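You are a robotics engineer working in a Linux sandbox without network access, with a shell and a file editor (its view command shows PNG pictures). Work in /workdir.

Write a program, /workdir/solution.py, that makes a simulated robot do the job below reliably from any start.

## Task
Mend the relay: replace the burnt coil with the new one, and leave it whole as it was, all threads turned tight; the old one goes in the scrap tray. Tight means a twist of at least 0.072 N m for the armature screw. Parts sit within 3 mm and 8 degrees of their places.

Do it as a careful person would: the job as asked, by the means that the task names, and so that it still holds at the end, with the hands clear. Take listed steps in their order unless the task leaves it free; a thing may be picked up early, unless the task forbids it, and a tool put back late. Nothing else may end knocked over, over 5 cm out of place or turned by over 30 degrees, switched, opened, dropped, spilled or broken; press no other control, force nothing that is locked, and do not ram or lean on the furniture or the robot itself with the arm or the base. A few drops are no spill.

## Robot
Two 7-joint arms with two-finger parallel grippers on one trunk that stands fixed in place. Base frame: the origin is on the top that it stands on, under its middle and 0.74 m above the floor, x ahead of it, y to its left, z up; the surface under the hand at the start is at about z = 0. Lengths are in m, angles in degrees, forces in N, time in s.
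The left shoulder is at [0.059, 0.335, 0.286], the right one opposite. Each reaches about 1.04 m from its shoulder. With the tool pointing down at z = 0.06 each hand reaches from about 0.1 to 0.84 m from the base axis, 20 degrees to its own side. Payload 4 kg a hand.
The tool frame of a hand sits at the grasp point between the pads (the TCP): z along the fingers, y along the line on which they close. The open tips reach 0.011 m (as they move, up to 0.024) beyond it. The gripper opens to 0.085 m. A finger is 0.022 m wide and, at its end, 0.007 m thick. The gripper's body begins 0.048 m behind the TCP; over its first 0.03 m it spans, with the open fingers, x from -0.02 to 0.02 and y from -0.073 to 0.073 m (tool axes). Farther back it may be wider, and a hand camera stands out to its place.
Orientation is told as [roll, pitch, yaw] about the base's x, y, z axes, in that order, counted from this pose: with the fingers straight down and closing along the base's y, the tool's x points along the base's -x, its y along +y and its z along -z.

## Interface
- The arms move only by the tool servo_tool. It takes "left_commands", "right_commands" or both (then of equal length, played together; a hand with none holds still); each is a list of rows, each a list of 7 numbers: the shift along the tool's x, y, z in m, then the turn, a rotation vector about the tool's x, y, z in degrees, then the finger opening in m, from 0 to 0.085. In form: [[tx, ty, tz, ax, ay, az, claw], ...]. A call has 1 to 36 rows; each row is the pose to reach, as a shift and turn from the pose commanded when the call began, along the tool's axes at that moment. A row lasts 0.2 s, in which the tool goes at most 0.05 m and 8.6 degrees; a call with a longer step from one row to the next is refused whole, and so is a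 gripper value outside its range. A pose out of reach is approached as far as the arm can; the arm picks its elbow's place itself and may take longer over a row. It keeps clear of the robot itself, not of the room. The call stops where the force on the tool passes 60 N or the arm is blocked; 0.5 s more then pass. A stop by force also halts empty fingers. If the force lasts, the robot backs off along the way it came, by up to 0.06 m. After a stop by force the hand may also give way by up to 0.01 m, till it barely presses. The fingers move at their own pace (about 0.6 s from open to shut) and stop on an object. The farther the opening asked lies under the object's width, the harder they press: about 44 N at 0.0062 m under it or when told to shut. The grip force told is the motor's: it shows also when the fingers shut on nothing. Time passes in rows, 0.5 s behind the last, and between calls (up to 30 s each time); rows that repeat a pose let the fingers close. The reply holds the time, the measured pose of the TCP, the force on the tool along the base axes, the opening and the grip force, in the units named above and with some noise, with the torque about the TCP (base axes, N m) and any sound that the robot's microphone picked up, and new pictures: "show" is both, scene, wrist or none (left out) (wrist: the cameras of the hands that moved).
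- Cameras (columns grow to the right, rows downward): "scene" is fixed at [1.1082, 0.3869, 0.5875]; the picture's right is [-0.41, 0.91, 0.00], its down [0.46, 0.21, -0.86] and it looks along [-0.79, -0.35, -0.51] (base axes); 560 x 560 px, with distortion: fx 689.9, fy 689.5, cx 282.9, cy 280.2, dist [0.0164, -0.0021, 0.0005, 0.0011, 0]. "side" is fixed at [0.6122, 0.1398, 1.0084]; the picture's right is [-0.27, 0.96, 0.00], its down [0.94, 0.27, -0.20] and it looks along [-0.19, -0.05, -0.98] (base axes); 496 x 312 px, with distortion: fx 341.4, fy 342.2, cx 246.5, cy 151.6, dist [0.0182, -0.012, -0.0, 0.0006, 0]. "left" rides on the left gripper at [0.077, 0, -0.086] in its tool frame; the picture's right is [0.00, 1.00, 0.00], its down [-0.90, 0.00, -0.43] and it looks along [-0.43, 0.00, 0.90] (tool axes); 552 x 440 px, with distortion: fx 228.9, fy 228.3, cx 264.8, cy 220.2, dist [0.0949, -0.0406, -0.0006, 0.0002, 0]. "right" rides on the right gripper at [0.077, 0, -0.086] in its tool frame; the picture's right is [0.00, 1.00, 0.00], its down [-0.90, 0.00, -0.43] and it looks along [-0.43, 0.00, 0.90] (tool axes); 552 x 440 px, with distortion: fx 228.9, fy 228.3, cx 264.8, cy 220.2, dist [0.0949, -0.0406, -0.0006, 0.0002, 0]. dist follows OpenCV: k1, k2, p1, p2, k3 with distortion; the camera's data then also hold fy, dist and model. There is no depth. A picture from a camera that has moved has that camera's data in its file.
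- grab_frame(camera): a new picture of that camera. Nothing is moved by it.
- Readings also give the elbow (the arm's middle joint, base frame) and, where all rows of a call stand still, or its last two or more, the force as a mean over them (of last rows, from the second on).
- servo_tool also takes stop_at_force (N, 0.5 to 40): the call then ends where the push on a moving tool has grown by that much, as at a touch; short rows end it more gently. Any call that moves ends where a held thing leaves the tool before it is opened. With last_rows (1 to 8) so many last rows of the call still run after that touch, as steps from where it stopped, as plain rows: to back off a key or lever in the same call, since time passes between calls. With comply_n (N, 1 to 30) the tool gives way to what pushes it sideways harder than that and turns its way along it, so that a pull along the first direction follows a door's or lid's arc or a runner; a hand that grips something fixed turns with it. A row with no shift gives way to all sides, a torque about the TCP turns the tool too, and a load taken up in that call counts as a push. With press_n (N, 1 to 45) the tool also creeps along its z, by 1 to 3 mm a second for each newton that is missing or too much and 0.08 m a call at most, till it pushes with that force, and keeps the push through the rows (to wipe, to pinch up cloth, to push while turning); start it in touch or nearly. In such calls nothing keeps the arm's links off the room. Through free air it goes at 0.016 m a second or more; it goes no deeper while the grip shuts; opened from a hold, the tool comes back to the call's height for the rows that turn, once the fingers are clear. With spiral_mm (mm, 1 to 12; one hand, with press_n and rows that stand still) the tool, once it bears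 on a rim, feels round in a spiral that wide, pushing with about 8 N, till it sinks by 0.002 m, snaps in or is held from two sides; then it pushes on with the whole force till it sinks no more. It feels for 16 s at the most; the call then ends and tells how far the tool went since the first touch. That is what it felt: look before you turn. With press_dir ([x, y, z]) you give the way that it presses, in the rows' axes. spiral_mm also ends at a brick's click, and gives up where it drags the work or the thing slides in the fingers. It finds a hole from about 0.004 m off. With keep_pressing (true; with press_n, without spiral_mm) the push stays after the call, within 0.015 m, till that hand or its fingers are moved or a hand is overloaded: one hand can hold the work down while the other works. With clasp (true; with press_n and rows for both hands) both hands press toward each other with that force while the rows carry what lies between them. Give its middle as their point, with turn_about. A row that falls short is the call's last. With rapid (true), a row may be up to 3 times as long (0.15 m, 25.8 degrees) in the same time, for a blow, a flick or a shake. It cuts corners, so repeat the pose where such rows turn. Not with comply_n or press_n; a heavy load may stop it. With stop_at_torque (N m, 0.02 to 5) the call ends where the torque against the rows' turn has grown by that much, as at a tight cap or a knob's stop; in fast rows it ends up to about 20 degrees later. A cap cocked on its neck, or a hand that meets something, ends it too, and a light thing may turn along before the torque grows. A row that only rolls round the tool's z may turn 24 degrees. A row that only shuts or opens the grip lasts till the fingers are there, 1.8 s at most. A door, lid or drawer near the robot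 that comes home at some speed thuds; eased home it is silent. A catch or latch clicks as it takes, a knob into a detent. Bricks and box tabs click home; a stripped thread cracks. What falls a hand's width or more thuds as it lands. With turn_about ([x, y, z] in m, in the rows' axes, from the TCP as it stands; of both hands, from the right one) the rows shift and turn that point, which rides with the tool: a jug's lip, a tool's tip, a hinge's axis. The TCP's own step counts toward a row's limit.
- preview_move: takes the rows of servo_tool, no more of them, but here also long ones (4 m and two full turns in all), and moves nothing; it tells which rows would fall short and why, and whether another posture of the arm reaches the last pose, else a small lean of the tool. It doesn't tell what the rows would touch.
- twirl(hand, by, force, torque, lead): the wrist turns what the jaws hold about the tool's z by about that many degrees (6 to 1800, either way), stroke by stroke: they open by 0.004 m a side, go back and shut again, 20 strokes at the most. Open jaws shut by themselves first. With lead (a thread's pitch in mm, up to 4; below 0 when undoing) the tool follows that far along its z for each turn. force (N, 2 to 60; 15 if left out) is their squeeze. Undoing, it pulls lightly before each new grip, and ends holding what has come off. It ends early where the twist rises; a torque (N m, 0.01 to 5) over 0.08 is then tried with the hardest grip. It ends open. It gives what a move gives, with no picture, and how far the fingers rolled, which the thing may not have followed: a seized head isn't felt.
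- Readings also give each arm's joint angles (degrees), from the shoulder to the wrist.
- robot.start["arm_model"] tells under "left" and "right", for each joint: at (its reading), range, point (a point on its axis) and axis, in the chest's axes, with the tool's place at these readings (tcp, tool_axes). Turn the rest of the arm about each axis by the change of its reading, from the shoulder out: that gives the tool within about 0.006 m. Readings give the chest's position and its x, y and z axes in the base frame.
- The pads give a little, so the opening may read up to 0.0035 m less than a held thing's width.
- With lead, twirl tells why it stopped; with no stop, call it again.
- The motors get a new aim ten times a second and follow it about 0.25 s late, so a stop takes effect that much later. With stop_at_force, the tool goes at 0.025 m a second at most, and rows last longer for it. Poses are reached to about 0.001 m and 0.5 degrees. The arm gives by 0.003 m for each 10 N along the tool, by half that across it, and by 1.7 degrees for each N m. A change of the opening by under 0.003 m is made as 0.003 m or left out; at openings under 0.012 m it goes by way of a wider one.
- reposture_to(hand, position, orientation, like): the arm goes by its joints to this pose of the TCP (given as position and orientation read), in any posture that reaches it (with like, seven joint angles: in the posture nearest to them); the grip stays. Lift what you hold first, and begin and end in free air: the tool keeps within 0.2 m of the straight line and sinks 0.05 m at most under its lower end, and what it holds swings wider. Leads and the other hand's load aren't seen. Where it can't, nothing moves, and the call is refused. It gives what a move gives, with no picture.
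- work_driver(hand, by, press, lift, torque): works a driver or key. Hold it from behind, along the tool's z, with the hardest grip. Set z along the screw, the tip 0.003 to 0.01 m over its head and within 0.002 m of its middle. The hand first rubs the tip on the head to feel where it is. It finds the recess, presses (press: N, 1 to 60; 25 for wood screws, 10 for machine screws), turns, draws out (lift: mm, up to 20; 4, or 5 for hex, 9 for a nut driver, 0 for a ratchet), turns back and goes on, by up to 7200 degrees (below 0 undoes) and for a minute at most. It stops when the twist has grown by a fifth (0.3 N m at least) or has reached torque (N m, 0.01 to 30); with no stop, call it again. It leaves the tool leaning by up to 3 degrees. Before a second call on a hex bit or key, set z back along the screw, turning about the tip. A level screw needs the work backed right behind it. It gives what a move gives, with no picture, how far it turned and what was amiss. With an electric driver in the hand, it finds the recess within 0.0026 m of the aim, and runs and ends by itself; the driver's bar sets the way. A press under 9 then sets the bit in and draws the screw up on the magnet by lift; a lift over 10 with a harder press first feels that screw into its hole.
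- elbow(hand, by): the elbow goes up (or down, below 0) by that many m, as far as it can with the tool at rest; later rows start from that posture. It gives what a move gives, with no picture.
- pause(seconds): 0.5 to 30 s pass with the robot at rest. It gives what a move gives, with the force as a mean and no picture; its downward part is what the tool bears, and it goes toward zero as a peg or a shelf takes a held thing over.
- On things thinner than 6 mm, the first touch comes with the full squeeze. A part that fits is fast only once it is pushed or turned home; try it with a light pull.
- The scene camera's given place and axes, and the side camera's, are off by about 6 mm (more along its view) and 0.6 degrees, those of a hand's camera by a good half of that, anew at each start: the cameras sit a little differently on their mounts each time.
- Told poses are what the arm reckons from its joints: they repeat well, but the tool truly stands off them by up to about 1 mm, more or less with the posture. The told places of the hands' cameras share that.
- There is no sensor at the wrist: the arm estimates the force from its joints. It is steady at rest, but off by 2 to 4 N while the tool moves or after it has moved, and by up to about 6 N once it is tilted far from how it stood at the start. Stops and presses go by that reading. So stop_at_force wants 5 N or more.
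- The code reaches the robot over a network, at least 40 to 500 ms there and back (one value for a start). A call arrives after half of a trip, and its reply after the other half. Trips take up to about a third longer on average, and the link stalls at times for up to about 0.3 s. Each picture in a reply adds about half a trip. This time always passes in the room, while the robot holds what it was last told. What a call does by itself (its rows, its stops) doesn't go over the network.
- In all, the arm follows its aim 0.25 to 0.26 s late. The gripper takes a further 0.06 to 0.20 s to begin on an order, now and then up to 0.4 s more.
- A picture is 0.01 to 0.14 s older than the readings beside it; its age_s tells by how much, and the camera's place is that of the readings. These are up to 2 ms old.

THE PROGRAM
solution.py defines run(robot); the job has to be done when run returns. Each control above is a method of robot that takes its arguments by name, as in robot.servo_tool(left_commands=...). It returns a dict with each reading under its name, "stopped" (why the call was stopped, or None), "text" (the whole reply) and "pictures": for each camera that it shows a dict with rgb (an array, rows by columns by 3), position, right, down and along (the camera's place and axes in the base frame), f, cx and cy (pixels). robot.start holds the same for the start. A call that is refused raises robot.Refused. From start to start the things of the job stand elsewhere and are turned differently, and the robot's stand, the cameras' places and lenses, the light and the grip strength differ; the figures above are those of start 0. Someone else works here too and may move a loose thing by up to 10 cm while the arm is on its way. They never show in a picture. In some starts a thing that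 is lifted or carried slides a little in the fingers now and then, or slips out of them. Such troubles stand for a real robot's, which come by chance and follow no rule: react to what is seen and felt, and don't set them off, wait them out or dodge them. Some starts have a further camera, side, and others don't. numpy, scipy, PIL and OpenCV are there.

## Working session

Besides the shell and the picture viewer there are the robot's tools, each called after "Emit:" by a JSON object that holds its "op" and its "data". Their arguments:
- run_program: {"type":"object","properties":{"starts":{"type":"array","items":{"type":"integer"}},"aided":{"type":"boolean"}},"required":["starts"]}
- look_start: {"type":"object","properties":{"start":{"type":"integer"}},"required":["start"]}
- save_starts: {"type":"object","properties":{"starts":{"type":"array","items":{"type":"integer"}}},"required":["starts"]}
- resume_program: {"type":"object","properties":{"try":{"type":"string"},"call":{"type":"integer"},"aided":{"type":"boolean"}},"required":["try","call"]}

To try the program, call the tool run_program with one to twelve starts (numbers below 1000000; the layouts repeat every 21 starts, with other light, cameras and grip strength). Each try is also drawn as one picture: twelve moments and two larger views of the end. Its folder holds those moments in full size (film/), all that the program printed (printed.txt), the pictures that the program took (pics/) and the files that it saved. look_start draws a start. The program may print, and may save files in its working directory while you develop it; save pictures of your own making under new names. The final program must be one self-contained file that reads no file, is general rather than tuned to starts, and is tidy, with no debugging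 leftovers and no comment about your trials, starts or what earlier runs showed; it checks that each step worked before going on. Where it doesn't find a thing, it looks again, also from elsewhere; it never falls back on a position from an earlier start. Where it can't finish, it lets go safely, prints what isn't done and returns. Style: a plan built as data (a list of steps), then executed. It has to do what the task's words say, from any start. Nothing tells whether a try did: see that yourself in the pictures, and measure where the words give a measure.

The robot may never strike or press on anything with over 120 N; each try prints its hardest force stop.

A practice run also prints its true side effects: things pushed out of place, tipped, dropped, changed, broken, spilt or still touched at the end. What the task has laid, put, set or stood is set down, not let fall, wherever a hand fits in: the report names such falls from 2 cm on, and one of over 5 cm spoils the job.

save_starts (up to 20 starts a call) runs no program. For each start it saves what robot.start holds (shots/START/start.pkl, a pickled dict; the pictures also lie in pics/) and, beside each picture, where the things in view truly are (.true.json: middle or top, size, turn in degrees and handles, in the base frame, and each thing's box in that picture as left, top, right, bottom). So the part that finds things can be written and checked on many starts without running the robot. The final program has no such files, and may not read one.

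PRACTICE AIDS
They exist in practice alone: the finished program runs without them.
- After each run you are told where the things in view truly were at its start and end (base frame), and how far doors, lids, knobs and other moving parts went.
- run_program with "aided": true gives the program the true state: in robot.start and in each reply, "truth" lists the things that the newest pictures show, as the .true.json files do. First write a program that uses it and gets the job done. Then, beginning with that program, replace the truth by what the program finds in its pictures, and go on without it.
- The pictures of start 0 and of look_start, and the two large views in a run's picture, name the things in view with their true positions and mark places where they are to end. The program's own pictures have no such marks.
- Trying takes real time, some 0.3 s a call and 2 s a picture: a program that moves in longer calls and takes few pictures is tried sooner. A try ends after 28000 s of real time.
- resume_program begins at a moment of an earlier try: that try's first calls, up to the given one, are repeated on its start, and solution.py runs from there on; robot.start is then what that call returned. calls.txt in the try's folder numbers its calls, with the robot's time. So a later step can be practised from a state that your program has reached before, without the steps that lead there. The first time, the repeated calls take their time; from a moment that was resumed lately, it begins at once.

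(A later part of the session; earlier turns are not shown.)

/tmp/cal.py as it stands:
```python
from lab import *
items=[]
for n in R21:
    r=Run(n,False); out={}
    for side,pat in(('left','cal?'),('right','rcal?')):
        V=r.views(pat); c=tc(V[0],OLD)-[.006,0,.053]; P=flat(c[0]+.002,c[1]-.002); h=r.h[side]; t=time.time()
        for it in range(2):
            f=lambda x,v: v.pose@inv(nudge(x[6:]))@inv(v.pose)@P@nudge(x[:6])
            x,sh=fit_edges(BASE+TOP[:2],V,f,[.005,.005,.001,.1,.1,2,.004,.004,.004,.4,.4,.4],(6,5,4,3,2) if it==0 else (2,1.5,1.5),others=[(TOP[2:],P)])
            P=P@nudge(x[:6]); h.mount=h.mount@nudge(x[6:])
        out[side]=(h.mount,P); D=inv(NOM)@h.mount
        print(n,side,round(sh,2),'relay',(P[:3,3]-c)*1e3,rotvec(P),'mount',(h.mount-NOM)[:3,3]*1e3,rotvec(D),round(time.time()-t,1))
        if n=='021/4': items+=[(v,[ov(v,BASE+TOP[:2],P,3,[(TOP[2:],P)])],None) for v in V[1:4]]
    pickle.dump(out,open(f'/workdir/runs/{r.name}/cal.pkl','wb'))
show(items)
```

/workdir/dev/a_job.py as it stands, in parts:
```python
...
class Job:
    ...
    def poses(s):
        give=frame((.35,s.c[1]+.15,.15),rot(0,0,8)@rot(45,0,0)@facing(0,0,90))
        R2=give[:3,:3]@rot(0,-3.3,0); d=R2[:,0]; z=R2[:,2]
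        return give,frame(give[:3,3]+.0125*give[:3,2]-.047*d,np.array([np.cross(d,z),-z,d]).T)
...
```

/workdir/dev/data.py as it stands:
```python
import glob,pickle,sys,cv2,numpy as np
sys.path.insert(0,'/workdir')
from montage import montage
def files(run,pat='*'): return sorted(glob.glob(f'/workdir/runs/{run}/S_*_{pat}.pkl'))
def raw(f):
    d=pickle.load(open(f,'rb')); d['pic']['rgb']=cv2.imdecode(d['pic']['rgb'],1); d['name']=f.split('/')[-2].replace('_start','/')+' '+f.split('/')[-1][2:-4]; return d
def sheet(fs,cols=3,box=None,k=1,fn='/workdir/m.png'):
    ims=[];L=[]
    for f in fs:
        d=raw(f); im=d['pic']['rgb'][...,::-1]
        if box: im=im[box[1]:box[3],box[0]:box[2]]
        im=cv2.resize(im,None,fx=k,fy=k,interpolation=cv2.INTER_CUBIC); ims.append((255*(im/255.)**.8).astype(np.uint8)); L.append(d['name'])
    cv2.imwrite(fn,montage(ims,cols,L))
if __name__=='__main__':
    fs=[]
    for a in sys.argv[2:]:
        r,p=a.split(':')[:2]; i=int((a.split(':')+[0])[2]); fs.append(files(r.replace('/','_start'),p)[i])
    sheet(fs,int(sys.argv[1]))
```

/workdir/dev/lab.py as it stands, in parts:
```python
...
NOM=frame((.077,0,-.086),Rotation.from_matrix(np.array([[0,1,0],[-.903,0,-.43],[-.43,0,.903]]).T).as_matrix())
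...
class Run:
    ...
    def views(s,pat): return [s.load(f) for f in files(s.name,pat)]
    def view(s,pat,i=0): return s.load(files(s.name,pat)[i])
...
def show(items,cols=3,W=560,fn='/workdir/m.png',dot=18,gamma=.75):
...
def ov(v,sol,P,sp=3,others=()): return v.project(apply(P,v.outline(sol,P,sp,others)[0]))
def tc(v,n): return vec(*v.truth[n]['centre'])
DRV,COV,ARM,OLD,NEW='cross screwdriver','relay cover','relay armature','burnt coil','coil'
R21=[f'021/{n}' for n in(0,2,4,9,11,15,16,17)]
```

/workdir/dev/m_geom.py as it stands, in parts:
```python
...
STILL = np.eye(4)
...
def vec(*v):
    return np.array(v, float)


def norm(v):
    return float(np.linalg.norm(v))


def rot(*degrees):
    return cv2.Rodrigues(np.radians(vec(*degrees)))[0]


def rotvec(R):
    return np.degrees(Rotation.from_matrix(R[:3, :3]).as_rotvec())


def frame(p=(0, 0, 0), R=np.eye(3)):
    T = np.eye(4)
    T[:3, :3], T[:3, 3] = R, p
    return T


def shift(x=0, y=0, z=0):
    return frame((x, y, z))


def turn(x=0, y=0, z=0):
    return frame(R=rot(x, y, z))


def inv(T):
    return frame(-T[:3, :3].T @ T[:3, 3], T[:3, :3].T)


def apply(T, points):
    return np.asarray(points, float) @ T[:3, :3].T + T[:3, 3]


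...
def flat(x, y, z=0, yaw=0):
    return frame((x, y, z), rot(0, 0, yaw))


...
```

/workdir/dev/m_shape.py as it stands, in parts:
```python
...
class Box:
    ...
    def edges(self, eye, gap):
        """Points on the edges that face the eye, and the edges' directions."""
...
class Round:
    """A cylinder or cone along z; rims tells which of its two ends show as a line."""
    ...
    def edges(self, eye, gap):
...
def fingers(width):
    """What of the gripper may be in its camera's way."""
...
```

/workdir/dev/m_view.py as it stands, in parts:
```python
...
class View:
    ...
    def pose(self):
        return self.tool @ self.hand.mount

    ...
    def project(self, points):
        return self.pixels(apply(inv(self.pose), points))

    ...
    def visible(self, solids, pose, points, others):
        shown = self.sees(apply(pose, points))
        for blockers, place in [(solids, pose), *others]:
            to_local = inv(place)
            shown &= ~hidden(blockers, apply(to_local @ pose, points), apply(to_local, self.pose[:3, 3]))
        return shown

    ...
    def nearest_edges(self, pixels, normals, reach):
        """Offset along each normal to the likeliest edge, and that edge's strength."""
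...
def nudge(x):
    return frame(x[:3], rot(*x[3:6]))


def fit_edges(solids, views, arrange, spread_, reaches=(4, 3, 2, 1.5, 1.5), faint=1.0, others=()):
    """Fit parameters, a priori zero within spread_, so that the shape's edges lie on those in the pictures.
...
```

View /workdir/m.png

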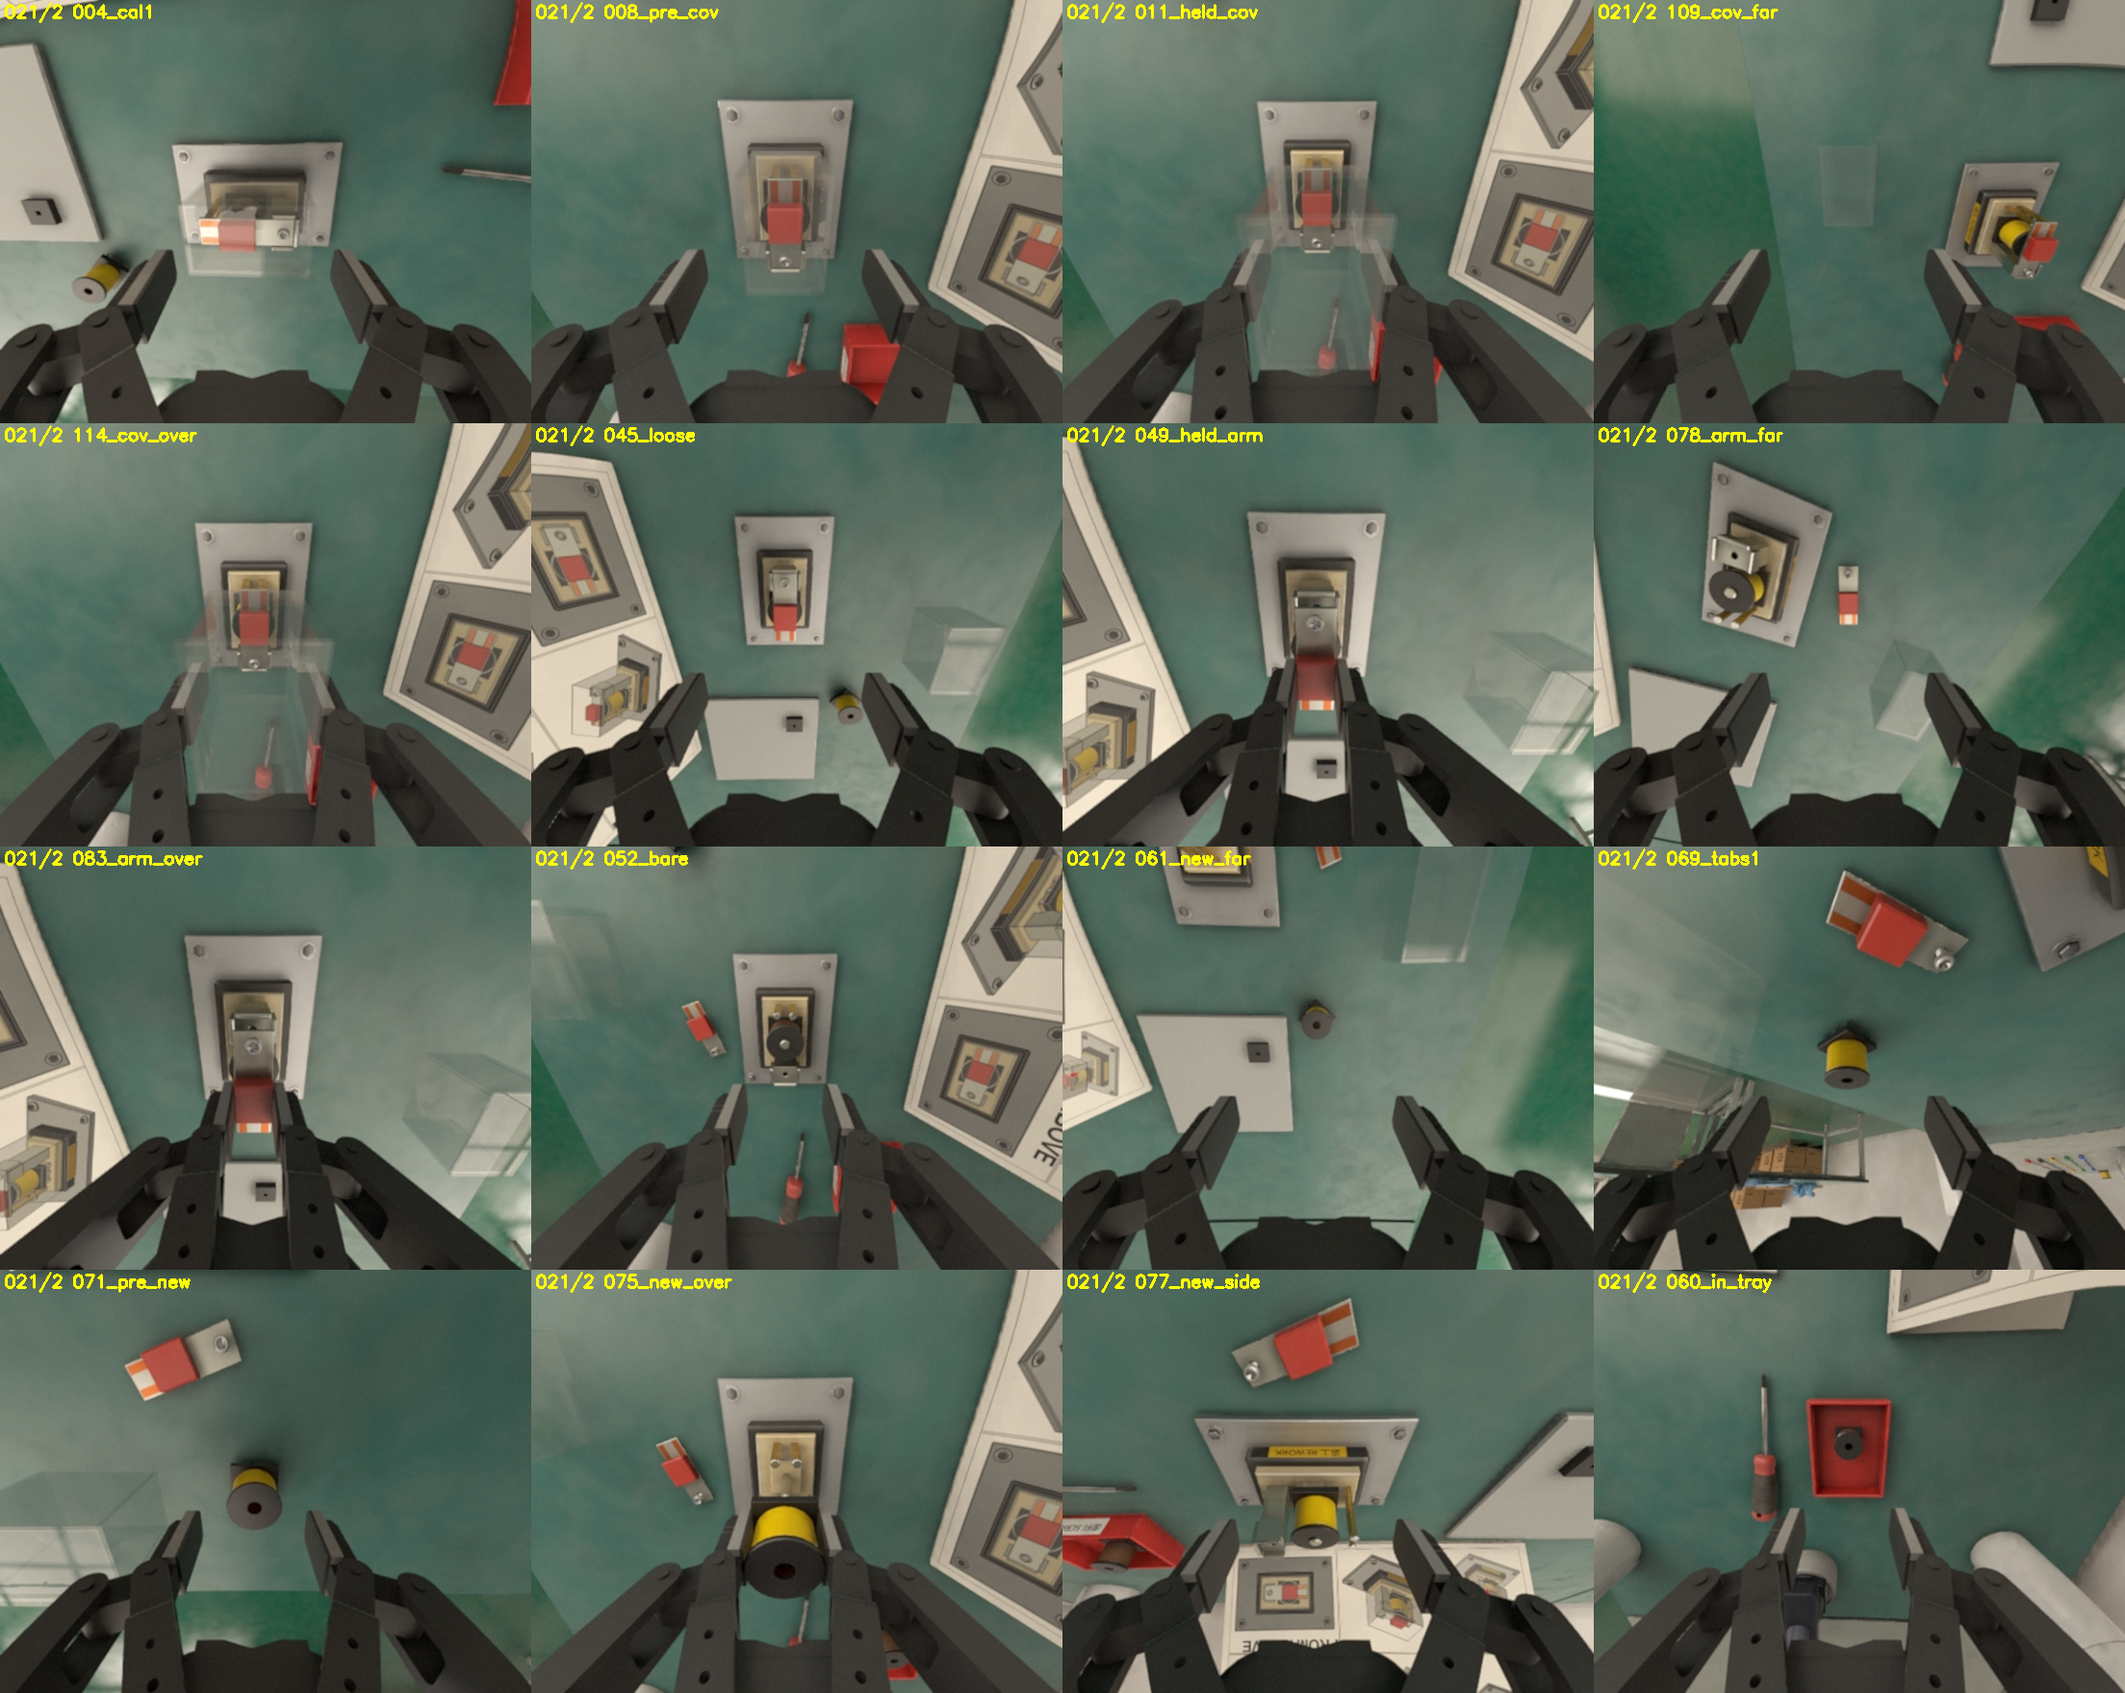

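```bash
cd /workdir && printf '#!/bin/bash\nPYTHONPATH=/workdir/dev:$PYTHONPATH exec python "$@"\n' > py && chmod +x py && ./py /tmp/cal.py
```

```text
021/0 left 0.78 relay [-0.6   1.07 -0.03] [-0.11 -0.13  0.52] mount [-0.74 -1.93 -0.98] [ 0.59  0.41 -0.63] 0.2
021/0 right 0.77 relay [-0.01  0.17  0.56] [ 0.1  -0.14 -0.06] mount [-2.55 -2.02  6.74] [ 0.34 -0.05  0.15] 0.2
021/2 left 0.76 relay [ 0.36 -0.23  0.47] [-0.15 -0.1   0.41] mount [-1.27  0.22 -1.28] [ 0.18  0.18 -0.28] 0.2
021/2 right 0.83 relay [-0.34 -0.25  0.73] [ 0.05 -0.06 -0.04] mount [ 0.67  0.99 -9.02] [ 0.21  0.02 -0.4 ] 0.2
021/4 left 0.73 relay [0.95 0.31 0.37] [-0.01 -0.11  0.37] mount [-0.27 -1.73 -5.47] [ 0.41  0.35 -0.44] 0.2
021/4 right 0.85 relay [-0.15  0.03  1.91] [ 0.1  -0.14  0.29] mount [-3.24  0.23  2.72] [ 0.33  0.43 -0.24] 0.2
021/9 left 0.77 relay [0.38 0.03 0.24] [-0.03 -0.12 -0.16] mount [-0.46  1.15 -9.64] [ 0.44  0.17 -0.09] 0.2
021/9 right 0.87 relay [0.1  0.08 0.24] [ 0.13 -0.15 -0.21] mount [-0.49 -0.09 -2.9 ] [ 0.11 -0.29  0.08] 0.2
021/11 left 0.8 relay [-0.35 -0.3   0.37] [-0.05  0.02  0.39] mount [ 0.69  2.3  -8.14] [ 0.24  0.38 -0.37] 0.2
021/11 right 0.84 relay [ 0.39 -0.44  0.67] [ 0.07 -0.07  0.19] mount [ 1.32 -0.11 -5.16] [ 0.41  0.43 -0.37] 0.2
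021/15 left 0.73 relay [-0.47  0.12  1.6 ] [-0.05 -0.11  0.16] mount [-4.11  0.98  2.77] [ 0.73 -0.23  0.23] 0.2
021/15 right 0.79 relay [ 0.43 -0.28  1.54] [ 0.09 -0.16 -0.18] mount [-3.28  1.9   4.74] [0.42 0.27 0.51] 0.2
021/16 left 0.76 relay [-0.1   0.19  0.67] [-0.11 -0.06  0.22] mount [-2.18  0.07 -7.65] [ 0.86  0.16 -0.49] 0.2
021/16 right 0.86 relay [-0.47  0.2   1.05] [ 0.05  0.01 -0.02] mount [-0.97  0.82 -4.6 ] [0.15 0.2  0.01] 0.2
021/17 left 0.78 relay [-0.32 -0.56  0.06] [-0.11 -0.09  0.33] mount [-1.7  -0.52 -6.53] [ 0.19 -0.08 -0.27] 0.2
021/17 right 0.8 relay [0.17 0.2  0.26] [ 0.1  -0.1   0.26] mount [ 2.67  0.07 -1.95] [ 0.22 -0.03 -0.04] 0.2
```

```bash
cd /workdir && cat > /tmp/t.py <<'E'
from lab import *
r=Run('021/4'); v=r.view('cal1'); P=r.relay['left']; T=v.tool
pads=[Box((-11,11),sorted((s*42.55,s*49)),(8-37.5,8)) for s in(-1,1)]
v.fingers=[]
w=r.view('rcal2'); 
show([(v,[ov(v,pads,T,5)],[90,240,220,370]),(v,[ov(v,pads,T,5)],[320,240,450,370]),(v,[ov(v,BASE+TOP[:2],P,5,[(TOP[2:],P)])],None),(w,[ov(w,BASE+TOP[:2],r.relay['right'],5,[(TOP[2:],P)])],None)],2,700,dot=22)
E
./py /tmp/t.py
```

```text
(no output)
```

View /workdir/m.png

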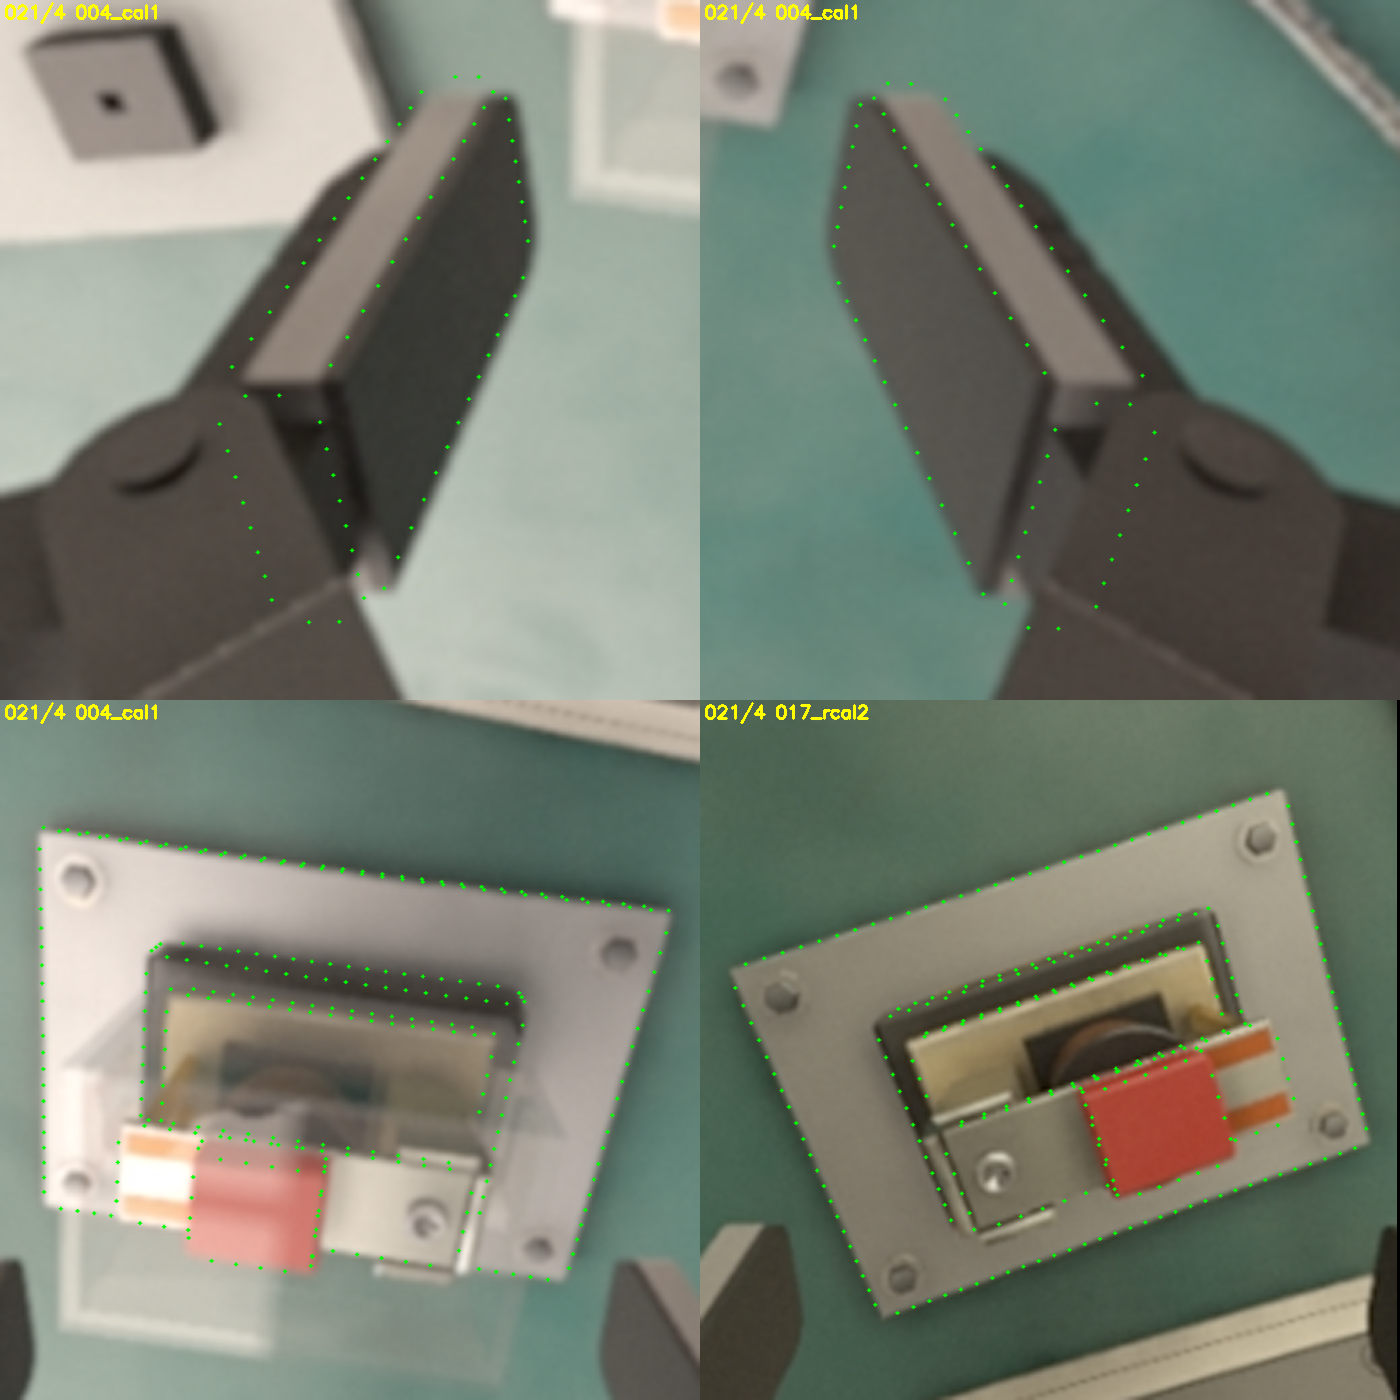

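```bash
cd /workdir && cat >> dev/lab.py <<'E'
def joint(groups,geo0,gsig,reaches=(3,2.5,2,1.5,1.5,1.5),faint=1.,gap=.003):
    """groups: list of (sig, fn(g,x)->[(view,solids,pose,others)]); returns geometry and per-group parameters"""
    names=list(geo0); g0=np.array([geo0[k] for k in names],float); g=g0.copy(); gs=np.array([gsig.get(k,gsig.get('*',1)) for k in names],float)
    X=[np.zeros(len(s)) for s,_ in groups]; ng=len(g)
    class G:
        def __init__(s,g): s.__dict__.update(zip(names,g))
    def pts(v,sol,P,eye):
        E=[s.edges(eye,gap) for s in sol]; return np.vstack([e[0] for e in E]),np.vstack([e[1] for e in E])
    for reach in reaches:
        B=[]
        for (sig,fn),x in zip(groups,X):
            sig=np.array(sig,float); K=[]; r=[]; st=[]
            for v,sol,P,oth in fn(G(g),x):
                eye=apply(inv(P),v.pose[:3,3]); p,t=pts(v,sol,P,eye); uv=v.project(apply(P,p)); a=v.project(apply(P,p+1e-3*t))-uv; l=np.linalg.norm(a,axis=1)
                if oth is None: ok=l>.2
                else: ok=v.visible(sol,P,p,oth)&(l>.25)
                n=a[ok,::-1]*(1,-1)/l[ok,None]; K.append((ok,uv[ok],n,eye))
                if ok.any(): o,s_=v.nearest_edges(uv[ok],n,reach); r.append(o); st.append(s_)
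            r=np.concatenate(r); st=np.concatenate(st); J=[]
            for i in range(ng+len(x)):
                for h in(1e-3,-1e-3):
                    gg=g.copy(); xx=x.copy()
                    if i<ng: gg[i]+=h*gs[i]
                    else: xx[i-ng]+=h*sig[i-ng]
                    d=[]
                    for (v,sol,P,oth),(ok,uv,n,eye) in zip(fn(G(gg),xx),K):
                        p=pts(v,sol,P,eye)[0]
                        if len(p)!=len(ok): d=None; break
                        d.append(((v.project(apply(P,p[ok]))-uv)*n).sum(1))
                    if d is not None: break
                J.append(np.concatenate(d)/h if d is not None else 0*r)
            B.append((r,st,np.array(J).T,sig))
        N=ng+sum(len(x) for x in X); z=np.zeros(N)
        for it in range(6):
            H=np.eye(N); b=np.zeros(N); b[:ng]=-(g-g0)/np.maximum(gs,1e-9); o=ng; res=[]
            for (r,st,J,sig),x in zip(B,X):
                ix=np.r_[:ng,o:o+len(x)]; e=r-J@z[ix]; w=np.minimum(st/faint,1)/(1+(e/(.3*reach))**2)**2; res.append((abs(e)<.8)&(st>.3*faint))
                H[np.ix_(ix,ix)]+=J.T@(w[:,None]*J); b[ix]+=J.T@(w*r); b[o:o+len(x)]-=x/np.maximum(sig,1e-12); o+=len(x)
            z=np.linalg.solve(H,b)
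        g+=z[:ng]*gs; o=ng
        for (r,st,J,sig),x in zip(B,X): x+=z[o:o+len(x)]*sig; o+=len(x)
    print('share',np.round([np.mean(a) for a in res],2)); print({k:round(float(a),2) for k,a in zip(names,g)})
    return G(g),X
E
cat > /tmp/cal2.py <<'E'
from lab import *
def relay(g): return [Box((-g.ax,g.ax),(-g.ay,g.ay),(g.az,g.az)),Box((-g.bx,g.bx),(-g.by,g.by),(g.az,g.bz)),Box((-g.px,g.px),(-g.py,g.py),(g.bz,g.pz)),Box((g.m0,g.m1),(-g.my,g.my),(g.mz,g.mz)),Box((g.k0,g.k1),(-g.ky,g.ky),(g.mz,g.kz))]
def pads(g):
    out=[]
    for s in(-1,1):
        out+=[Box((g.a,g.a),sorted((s*g.h1,s*g.h2)),(g.z0,g.z1)),Box((g.b,g.b),(s*g.h,s*g.h),(g.z0,g.z1)),Box((g.b,g.a),(s*g.h,s*g.h),(g.z1,g.z1))]
    return out
geo=dict(ax=80,ay=55,az=6,bx=47,by=31.4,bz=24,px=40,py=24.4,pz=30.5,m0=-33,m1=37,my=11,mz=80,k0=-4,k1=20,ky=11,kz=90,a=10.2,b=-11,h=42.6,h1=43.3,h2=48.6,z0=-29.3,z1=7.8)
groups=[];info=[]
for n in R21:
    r=Run(n)
    for side,pat in(('left','cal?'),('right','rcal?')):
        V=r.views(pat); P=r.relay[side]; h=r.h[side]; P=flat(*P[:3,3],0); A=inv(NOM)@h.mount; A=np.r_[A[:3,3],rotvec(A)]
        def fn(g,x,V=V,P=P,h=h,A=A):
            h.mount=NOM@nudge(A+x[6:]); Q=P@nudge(x[:6])
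            return [(v,relay(g),Q,[(TOP[2:],Q)]) for v in V]+[(v,pads(g),v.tool,None) for v in V[::2]]
        groups.append(([.005,.005,.002,.05,.05,2,.004,.004,.004,.6,.6,.6],fn)); info.append((r,side,P,A,V))
g,X=joint(groups,geo,{'*':.5,'kz':.01,'mz':.01,'a':1.5,'z0':1.5,'z1':1.5,'ax':.02},(3,3,2,2,1.5,1.5,1.5),gap=.005)
items=[];outs={}
for (r,side,P,A,V),x,(s,fn) in zip(info,X,groups):
    S=fn(g,x); Q=S[0][2]; h=r.h[side]; c=tc(V[0],OLD)-[.006,0,.053]
    print(r.name,side,'relay',(Q[:3,3]-c)*1e3,rotvec(Q),'mount',(h.mount-NOM)[:3,3]*1e3,rotvec(inv(NOM)@h.mount)); outs.setdefault(r.name,{})[side]=(h.mount,Q)
for k,o in outs.items(): pickle.dump(o,open(f'/workdir/runs/{k}/cal.pkl','wb'))
E
time ./py /tmp/cal2.py
```

```text
share [0.86 0.87 0.88 0.91 0.85 0.88 0.9  0.9  0.91 0.9  0.82 0.85 0.84 0.88 0.88 0.88]
{'ax': 80.0, 'ay': 55.14, 'az': 6.85, 'bx': 47.02, 'by': 31.18, 'bz': 25.75, 'px': 40.31, 'py': 24.48, 'pz': 30.67, 'm0': -33.91, 'm1': 37.03, 'my': 11.17, 'mz': 80.0, 'k0': -4.64, 'k1': 20.38, 'ky': 11.01, 'kz': 90.0, 'a': 9.81, 'b': -9.61, 'h': 41.98, 'h1': 44.65, 'h2': 50.03, 'z0': -28.39, 'z1': 8.51}
021_start0 left relay [-0.55  1.41 -0.57] [ 0.   -0.01  0.18] mount [ 0.26 -1.14 -0.36] [ 0.26  0.25 -0.15]
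021_start0 right relay [0.09 0.04 0.26] [0.01 0.   0.09] mount [-1.66 -1.95  6.16] [ 0.13 -0.04 -0.03]
021_start2 left relay [ 0.23 -0.13  0.31] [-0.02 -0.02  0.25] mount [ 0.09  0.52 -1.44] [-0.16  0.11 -0.12]
021_start2 right relay [-0.32 -0.16 -0.52] [ 0.   -0.01  0.06] mount [ 0.78  0.74 -8.98] [ 0.26  0.07 -0.49]
021_start4 left relay [0.87 0.43 0.12] [-0.   -0.01  0.33] mount [ 1.58 -2.06 -5.43] [-0.05  0.42 -0.35]
021_start4 right relay [0.1  0.12 0.19] [ 0.02 -0.01  0.24] mount [-2.96  0.55  3.3 ] [ 0.32  0.35 -0.21]
021_start9 left relay [ 0.39  0.1  -0.23] [ 0.01 -0.    0.1 ] mount [ 0.05  0.67 -9.83] [ 0.33  0.29 -0.31]
021_start9 right relay [ 0.09  0.   -0.11] [ 0.03 -0.02  0.05] mount [-0.44 -0.5  -3.66] [ 0.15 -0.17 -0.15]
021_start11 left relay [-0.29 -0.28 -0.42] [-0.    0.01  0.2 ] mount [ 1.    2.43 -8.03] [ 0.17  0.34 -0.14]
021_start11 right relay [ 0.51 -0.42 -0.24] [ 0.01 -0.01  0.2 ] mount [ 1.9   0.22 -5.22] [ 0.34  0.37 -0.4 ]
021_start15 left relay [-0.31  0.13 -0.01] [-0.    0.    0.05] mount [-2.56  0.79  4.17] [ 0.32 -0.2   0.39]
021_start15 right relay [ 0.58 -0.25  0.54] [ 0.02 -0.01  0.04] mount [-2.65  1.64  4.66] [0.34 0.33 0.33]
021_start16 left relay [-0.18  0.33 -0.1 ] [-0.02 -0.01  0.18] mount [-0.08 -0.18 -7.03] [ 0.31  0.2  -0.41]
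021_start16 right relay [-0.4   0.27 -0.62] [ 0.03  0.   -0.05] mount [-0.65  1.02 -3.87] [0.11 0.14 0.02]
021_start17 left relay [-0.34 -0.44  0.05] [-0.01 -0.01  0.13] mount [-0.88 -0.44 -7.24] [ 0.03 -0.11 -0.06]
021_start17 right relay [ 0.27  0.14 -0.03] [ 0.01 -0.    0.36] mount [ 3.5   0.18 -2.75] [ 0.07 -0.04 -0.15]
real	0m24.234s
user	0m24.603s
sys	0m0.637s
```

```bash
cd /workdir && cat > /tmp/drv.py <<'E'
from lab import *
def driver(g):
    no=(False,False)
    return [Round((g.r1,g.r0),(g.z1,0),rims=(False,True)),Round((g.r2,g.r1),(g.z2,g.z1),rims=no),Round(g.r2,(g.z3,g.z2),rims=(False,True)),
      Round((g.c1,g.c0),(g.z3-3,g.z3),rims=(False,True)),Round((g.c2,g.c1),(g.z4,g.z3-3),rims=(True,False)),Round((g.g1,g.c2),(g.z5,g.z4),rims=no),Round((g.g2,g.g1),(g.z6,g.z5),rims=(True,False)),Round((g.k,g.g2),(g.z7+4,g.z6),rims=no),Round((g.k2,g.k),(g.z7,g.z7+4),rims=(True,False))]
geo=dict(r0=.7,r1=2.7,r2=3,z1=-6,z2=-18,z3=-100,c0=8,c1=11,c2=11,z4=-122,g1=14.5,z5=-160,g2=14.5,z6=-190,k=13,k2=9,z7=-204)
def lying(c,yaw): return flat(c[0],c[1],.0115,yaw)@turn(y=93.3)@shift(z=.102)
if __name__=='__main__':
    groups=[];info=[]
    for n in R21:
        r=Run(n); V=[r.view(p) for p in('drv_far','pre_drv','at_drv')]; P=lying(tc(V[0],DRV),V[0].truth[DRV]['yaw'])
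        groups.append(([.001,.002,.003,.6,.6,0],lambda g,x,V=V,P=P:[(v,driver(g),P@shift(z=-.1)@nudge(x)@shift(z=.1),()) for v in V]))
        V=[r.view(p) for p in('ltip','tip0','tip90')]
        def fn(g,x,V=V):
            H=shift(z=.168)@shift(z=-.15)@nudge(x[:6])@shift(z=.15)
            return [(v,driver(g),(frame(x[6:]) if i else STILL)@v.poses['left']@H,[(fingers(.029),v.poses['left'])]) for i,v in enumerate(V)]
        groups.append(([.001,.0005,.002,.5,.5,0,.001,.001,.001],fn))
    g,X=joint(groups,geo,{'*':1,'z3':4,'z4':4,'z6':4,'z5':.01,'z1':.01,'z7':.3,'z2':2},(6,5,4,3,3,2,2,1.5,1.5))
    for x in X[:8]: print(x*np.array([1e3]*3+[1]*3+[1e3]*3)[:len(x)])
    S=groups[10][1](g,X[10])[1:]+groups[11][1](g,X[11])
    show([(v,[ov(v,s,P,3,o)],None) for v,s,P,o in S[:4]],2,800)
E
time ./py /tmp/drv.py
```

```text
share [0.79 0.61 0.84 0.77 0.77 0.67 0.83 0.76 0.87 0.67 0.78 0.61 0.86 0.73 0.73 0.65]
{'r0': 1.85, 'r1': 3.11, 'r2': 2.58, 'z1': -6.0, 'z2': -15.43, 'z3': -101.34, 'c0': 5.91, 'c1': 12.98, 'c2': 12.9, 'z4': -127.06, 'g1': 16.56, 'z5': -160.0, 'g2': 16.55, 'z6': -187.74, 'k': 16.02, 'k2': 9.03, 'z7': -204.01}
[-0.39 -0.69  0.03  0.4   0.1   0.  ]
[-1.02 -0.08 -0.08 -0.52 -0.12  0.    1.31 -0.24 -0.54]
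[-0.19 -0.54  0.05  0.68  0.35  0.  ]
[ 0.15 -0.34 -0.45 -0.24 -0.01  0.    0.15 -0.04  0.04]
[-0.28 -0.35 -0.61 -0.07  0.21  0.  ]
[-0.34  0.01 -1.04 -0.61 -0.04  0.    0.49 -0.13 -0.06]
[-0.07 -0.62  0.03  0.44  0.29  0.  ]
[ 0.08 -0.21  0.37 -0.56 -0.4   0.    0.19 -0.01 -0.23]
real	0m17.444s
user	0m16.823s
sys	0m0.466s
```

View /workdir/m.png

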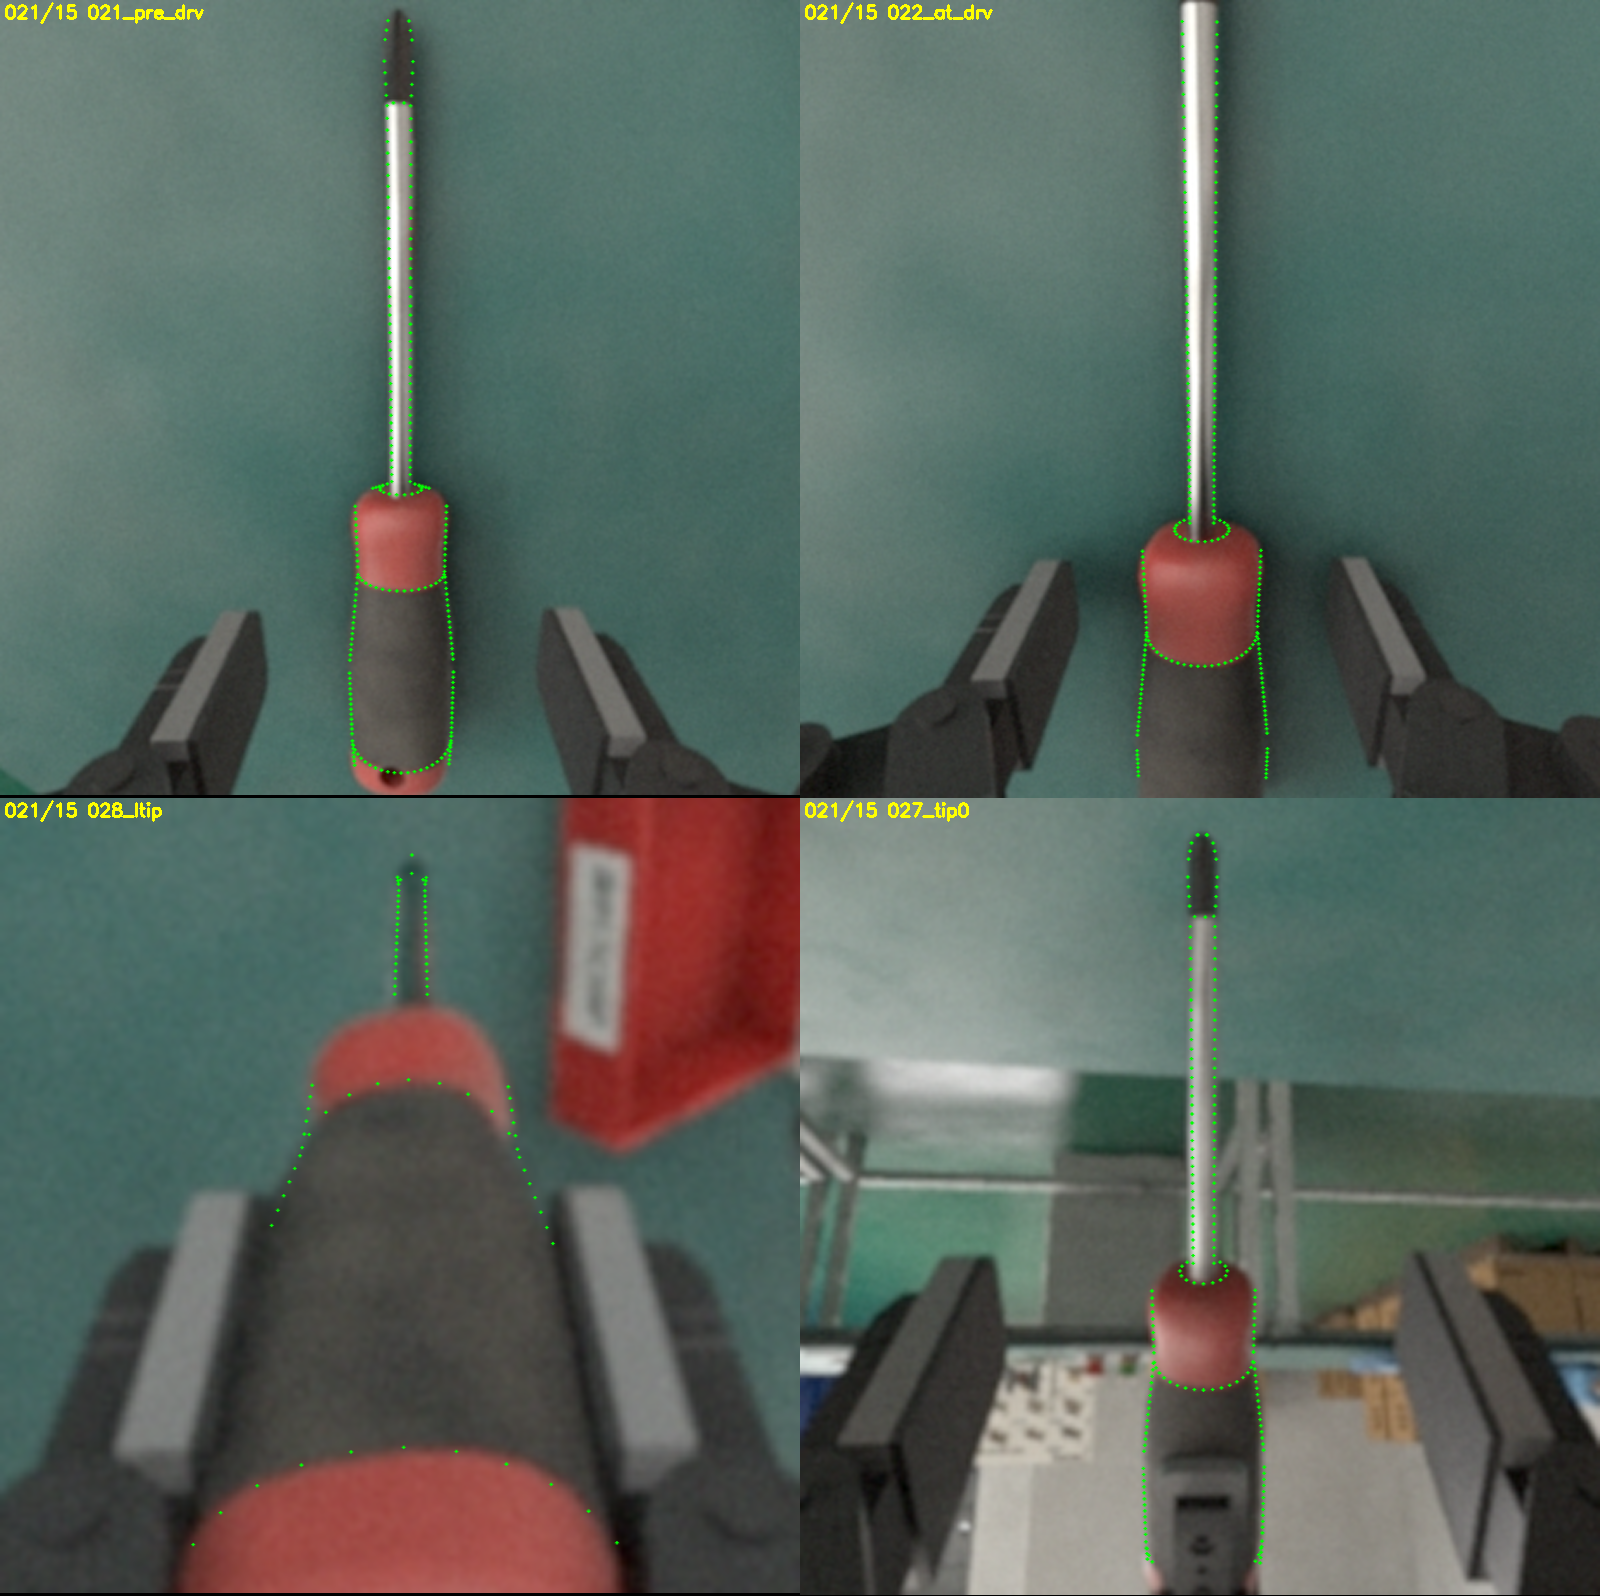

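```bash
cd /workdir && cat > dev/m_parts.py <<'E'


# ---------------------------------------------------------------- the parts (mm)
NO_RIMS = (False, False)
PADS = [box for s in (-1, 1) for box in (Box((9.8, 9.8), sorted((s * 44.65, s * 50)), (-28.4, 8.5)),
                                         Box((-9.6, -9.6), (s * 42, s * 42), (-28.4, 8.5)),
                                         Box((-9.6, 9.8), (s * 42, s * 42), (8.5, 8.5)))]
BASE = [Box((-80, 80), (-55.1, 55.1), (6.8, 6.8), 'pale'), Box((-47, 47), (-31.2, 31.2), (6.8, 25.7), 'dark'),
        Box((-40.3, 40.3), (-24.5, 24.5), (25.7, 30.7))]
TOP=[Box((-33.9,37),(-11.1,11.1),(80,80)),Box((-4.6,20.4),(-11,11),(80,90),'red'),Round(17,(32,74),at=(6,0),rims=(False,False)),Box((-35,-15),(-13,13),(30,77))]
BLADE = [Round((3, 1.2), (-6, 0), 'dark', rims=(False, True)), Round(3, (-15.4, -6), 'dark', rims=NO_RIMS),
         Round(2.8, (-101, -15.4), rims=(False, True))]
HANDLE = [Round((13.3, 11), (-106, -101.5), 'red', rims=(False, True)),
          Round((12.7, 13.3), (-127, -106), 'red', rims=(True, False)),
          Round((16.5, 12.7), (-160, -127), 'dark', rims=NO_RIMS),
          Round(16.5, (-187.7, -160), 'dark', rims=(True, False)),
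          Round((13, 16.5), (-202, -187.7), 'red', rims=(True, False))]
E
cat > /tmp/tip.py <<'E'
from lab import *
def held(x): 
    tip=vec(0,0,.168)+x[:3]; return frame(tip,rot(*np.degrees([-tip[1],tip[0],0])/tip[2]))
for n in R21:
    r=Run(n); off=r.relay['right'][:3,3]-r.relay['left'][:3,3]
    for k in range(len(files(r.name,'tip-90'))):
        V=[r.view(p,k-len(files(r.name,'tip-90'))) if n!='021/0' else None for p in('tip0','tip90','tip-90')]
        if V[0] is None: continue
        out=[]
        for sol in(BLADE[:2]+[Round(2.8,(-20,-15.4),rims=(False,True))],BLADE):
            x,sh=fit_edges(sol,V,lambda x,v:frame(off+x[3:])@v.poses['left']@held(x),[.003,.003,.004,.0007,.0007,.0007],(7,5,4,3,2,1.5,1.5))
            out+=[x*1e3,round(sh,2)]
        v=V[0]; print(n,k,*out,'true',(apply(inv(v.poses['left']),tc(v,DRV))[2]+.1023-.168).round(4))
E
./py /tmp/tip.py; for n in 2 4 11 15 16 17; do for s in undo tighten; do echo $n $s $(grep -h "$s\] stroke" runs/021_start$n/printed.txt | sed 's/.*\] d \([0-9]*\).*/\1/'); done; done
```

```text
021/2 0 [ 0.63 -0.37 -0.99  0.07  0.04  0.01] 0.85 [ 0.65 -0.02 -0.95  0.29  0.04  0.04] 0.77 true 0.0001
021/2 1 [-1.71 -0.07 -0.99  0.2   0.05  0.02] 0.85 [-1.83 -0.01 -1.    0.41  0.04  0.06] 0.69 true 0.0001
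021/4 0 [ 0.45  1.1  -0.81  0.43  0.08  0.01] 0.83 [ 0.3   1.07 -0.81  0.72  0.09  0.05] 0.73 true -0.0008
021/4 1 [-0.08  0.33  0.69  0.56  0.05 -0.  ] 0.78 [-0.69  0.46  0.7   1.22  0.11  0.02] 0.66 true 0.0012
021/9 0 [-0.45  0.88  0.71  0.15  0.02 -0.03] 0.88 [-0.71  0.89  0.72  0.33  0.03 -0.02] 0.87 true 0.0009
021/9 1 [-2.33 -1.23  1.44  0.21  0.01 -0.04] 0.62 [ 4.04 -1.35  1.35  0.38  0.04 -0.03] 0.79 true 0.001
021/11 0 [-0.97  0.75  0.95  0.12  0.01 -0.03] 0.87 [-1.04  0.8   0.96  0.2  -0.01 -0.01] 0.85 true 0.0009
021/15 0 [-1.14  0.09 -0.56 -0.13  0.    0.  ] 0.77 [-0.97  0.6  -0.58  0.21  0.03  0.02] 0.67 true 0.0006
021/15 1 [-1.64  1.39  0.74 -0.06 -0.02 -0.02] 0.75 [-1.91  1.04  0.73  0.27 -0.   -0.  ] 0.73 true 0.0017
021/16 0 [ 0.44 -0.16  0.15  0.53  0.07 -0.01] 0.77 [ 0.81 -0.42  0.15  0.82  0.07  0.04] 0.81 true -0.0001
021/16 1 [-0.63  0.09  1.28  0.46  0.04 -0.03] 0.83 [-0.85  0.03  1.25  0.8   0.02  0.03] 0.75 true 0.001
021/17 0 [-1.74 -0.35 -0.02  0.01  0.01 -0.01] 0.85 [-2.64 -0.07 -0.12  0.56  0.04  0.04] 0.59 true -0.0002
2 undo 156 180 180 180 180 180 179 180 179 180 180 179 180 180 188
2 tighten 179 180 180 69
4 undo 155 180 179 180 180 180 180 179 180 180 179 180 181 189 177
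4 tighten 164 179 179 180 180 180 180 180 179 179 178 180 36
11 undo 156 179 180 180 179 180 180 179 180 179 179 180 180 179 181
11 tighten
15 undo 156 180 180 179 180 179 180 180 180 180 180 179 180 180 180
15 tighten 105 178 180 180 179 180 179 179 180 180 180 180 123
16 undo 156 180 180 180 180 179 98 179 179 180 179 179 179 180 179
16 tighten 175 180 180 181 179 181 179 181 180 179 97 172 89 38
17 undo 65 97 179 162 109 179 179 162 111 99 170 91 179 179 179
17 tighten
```

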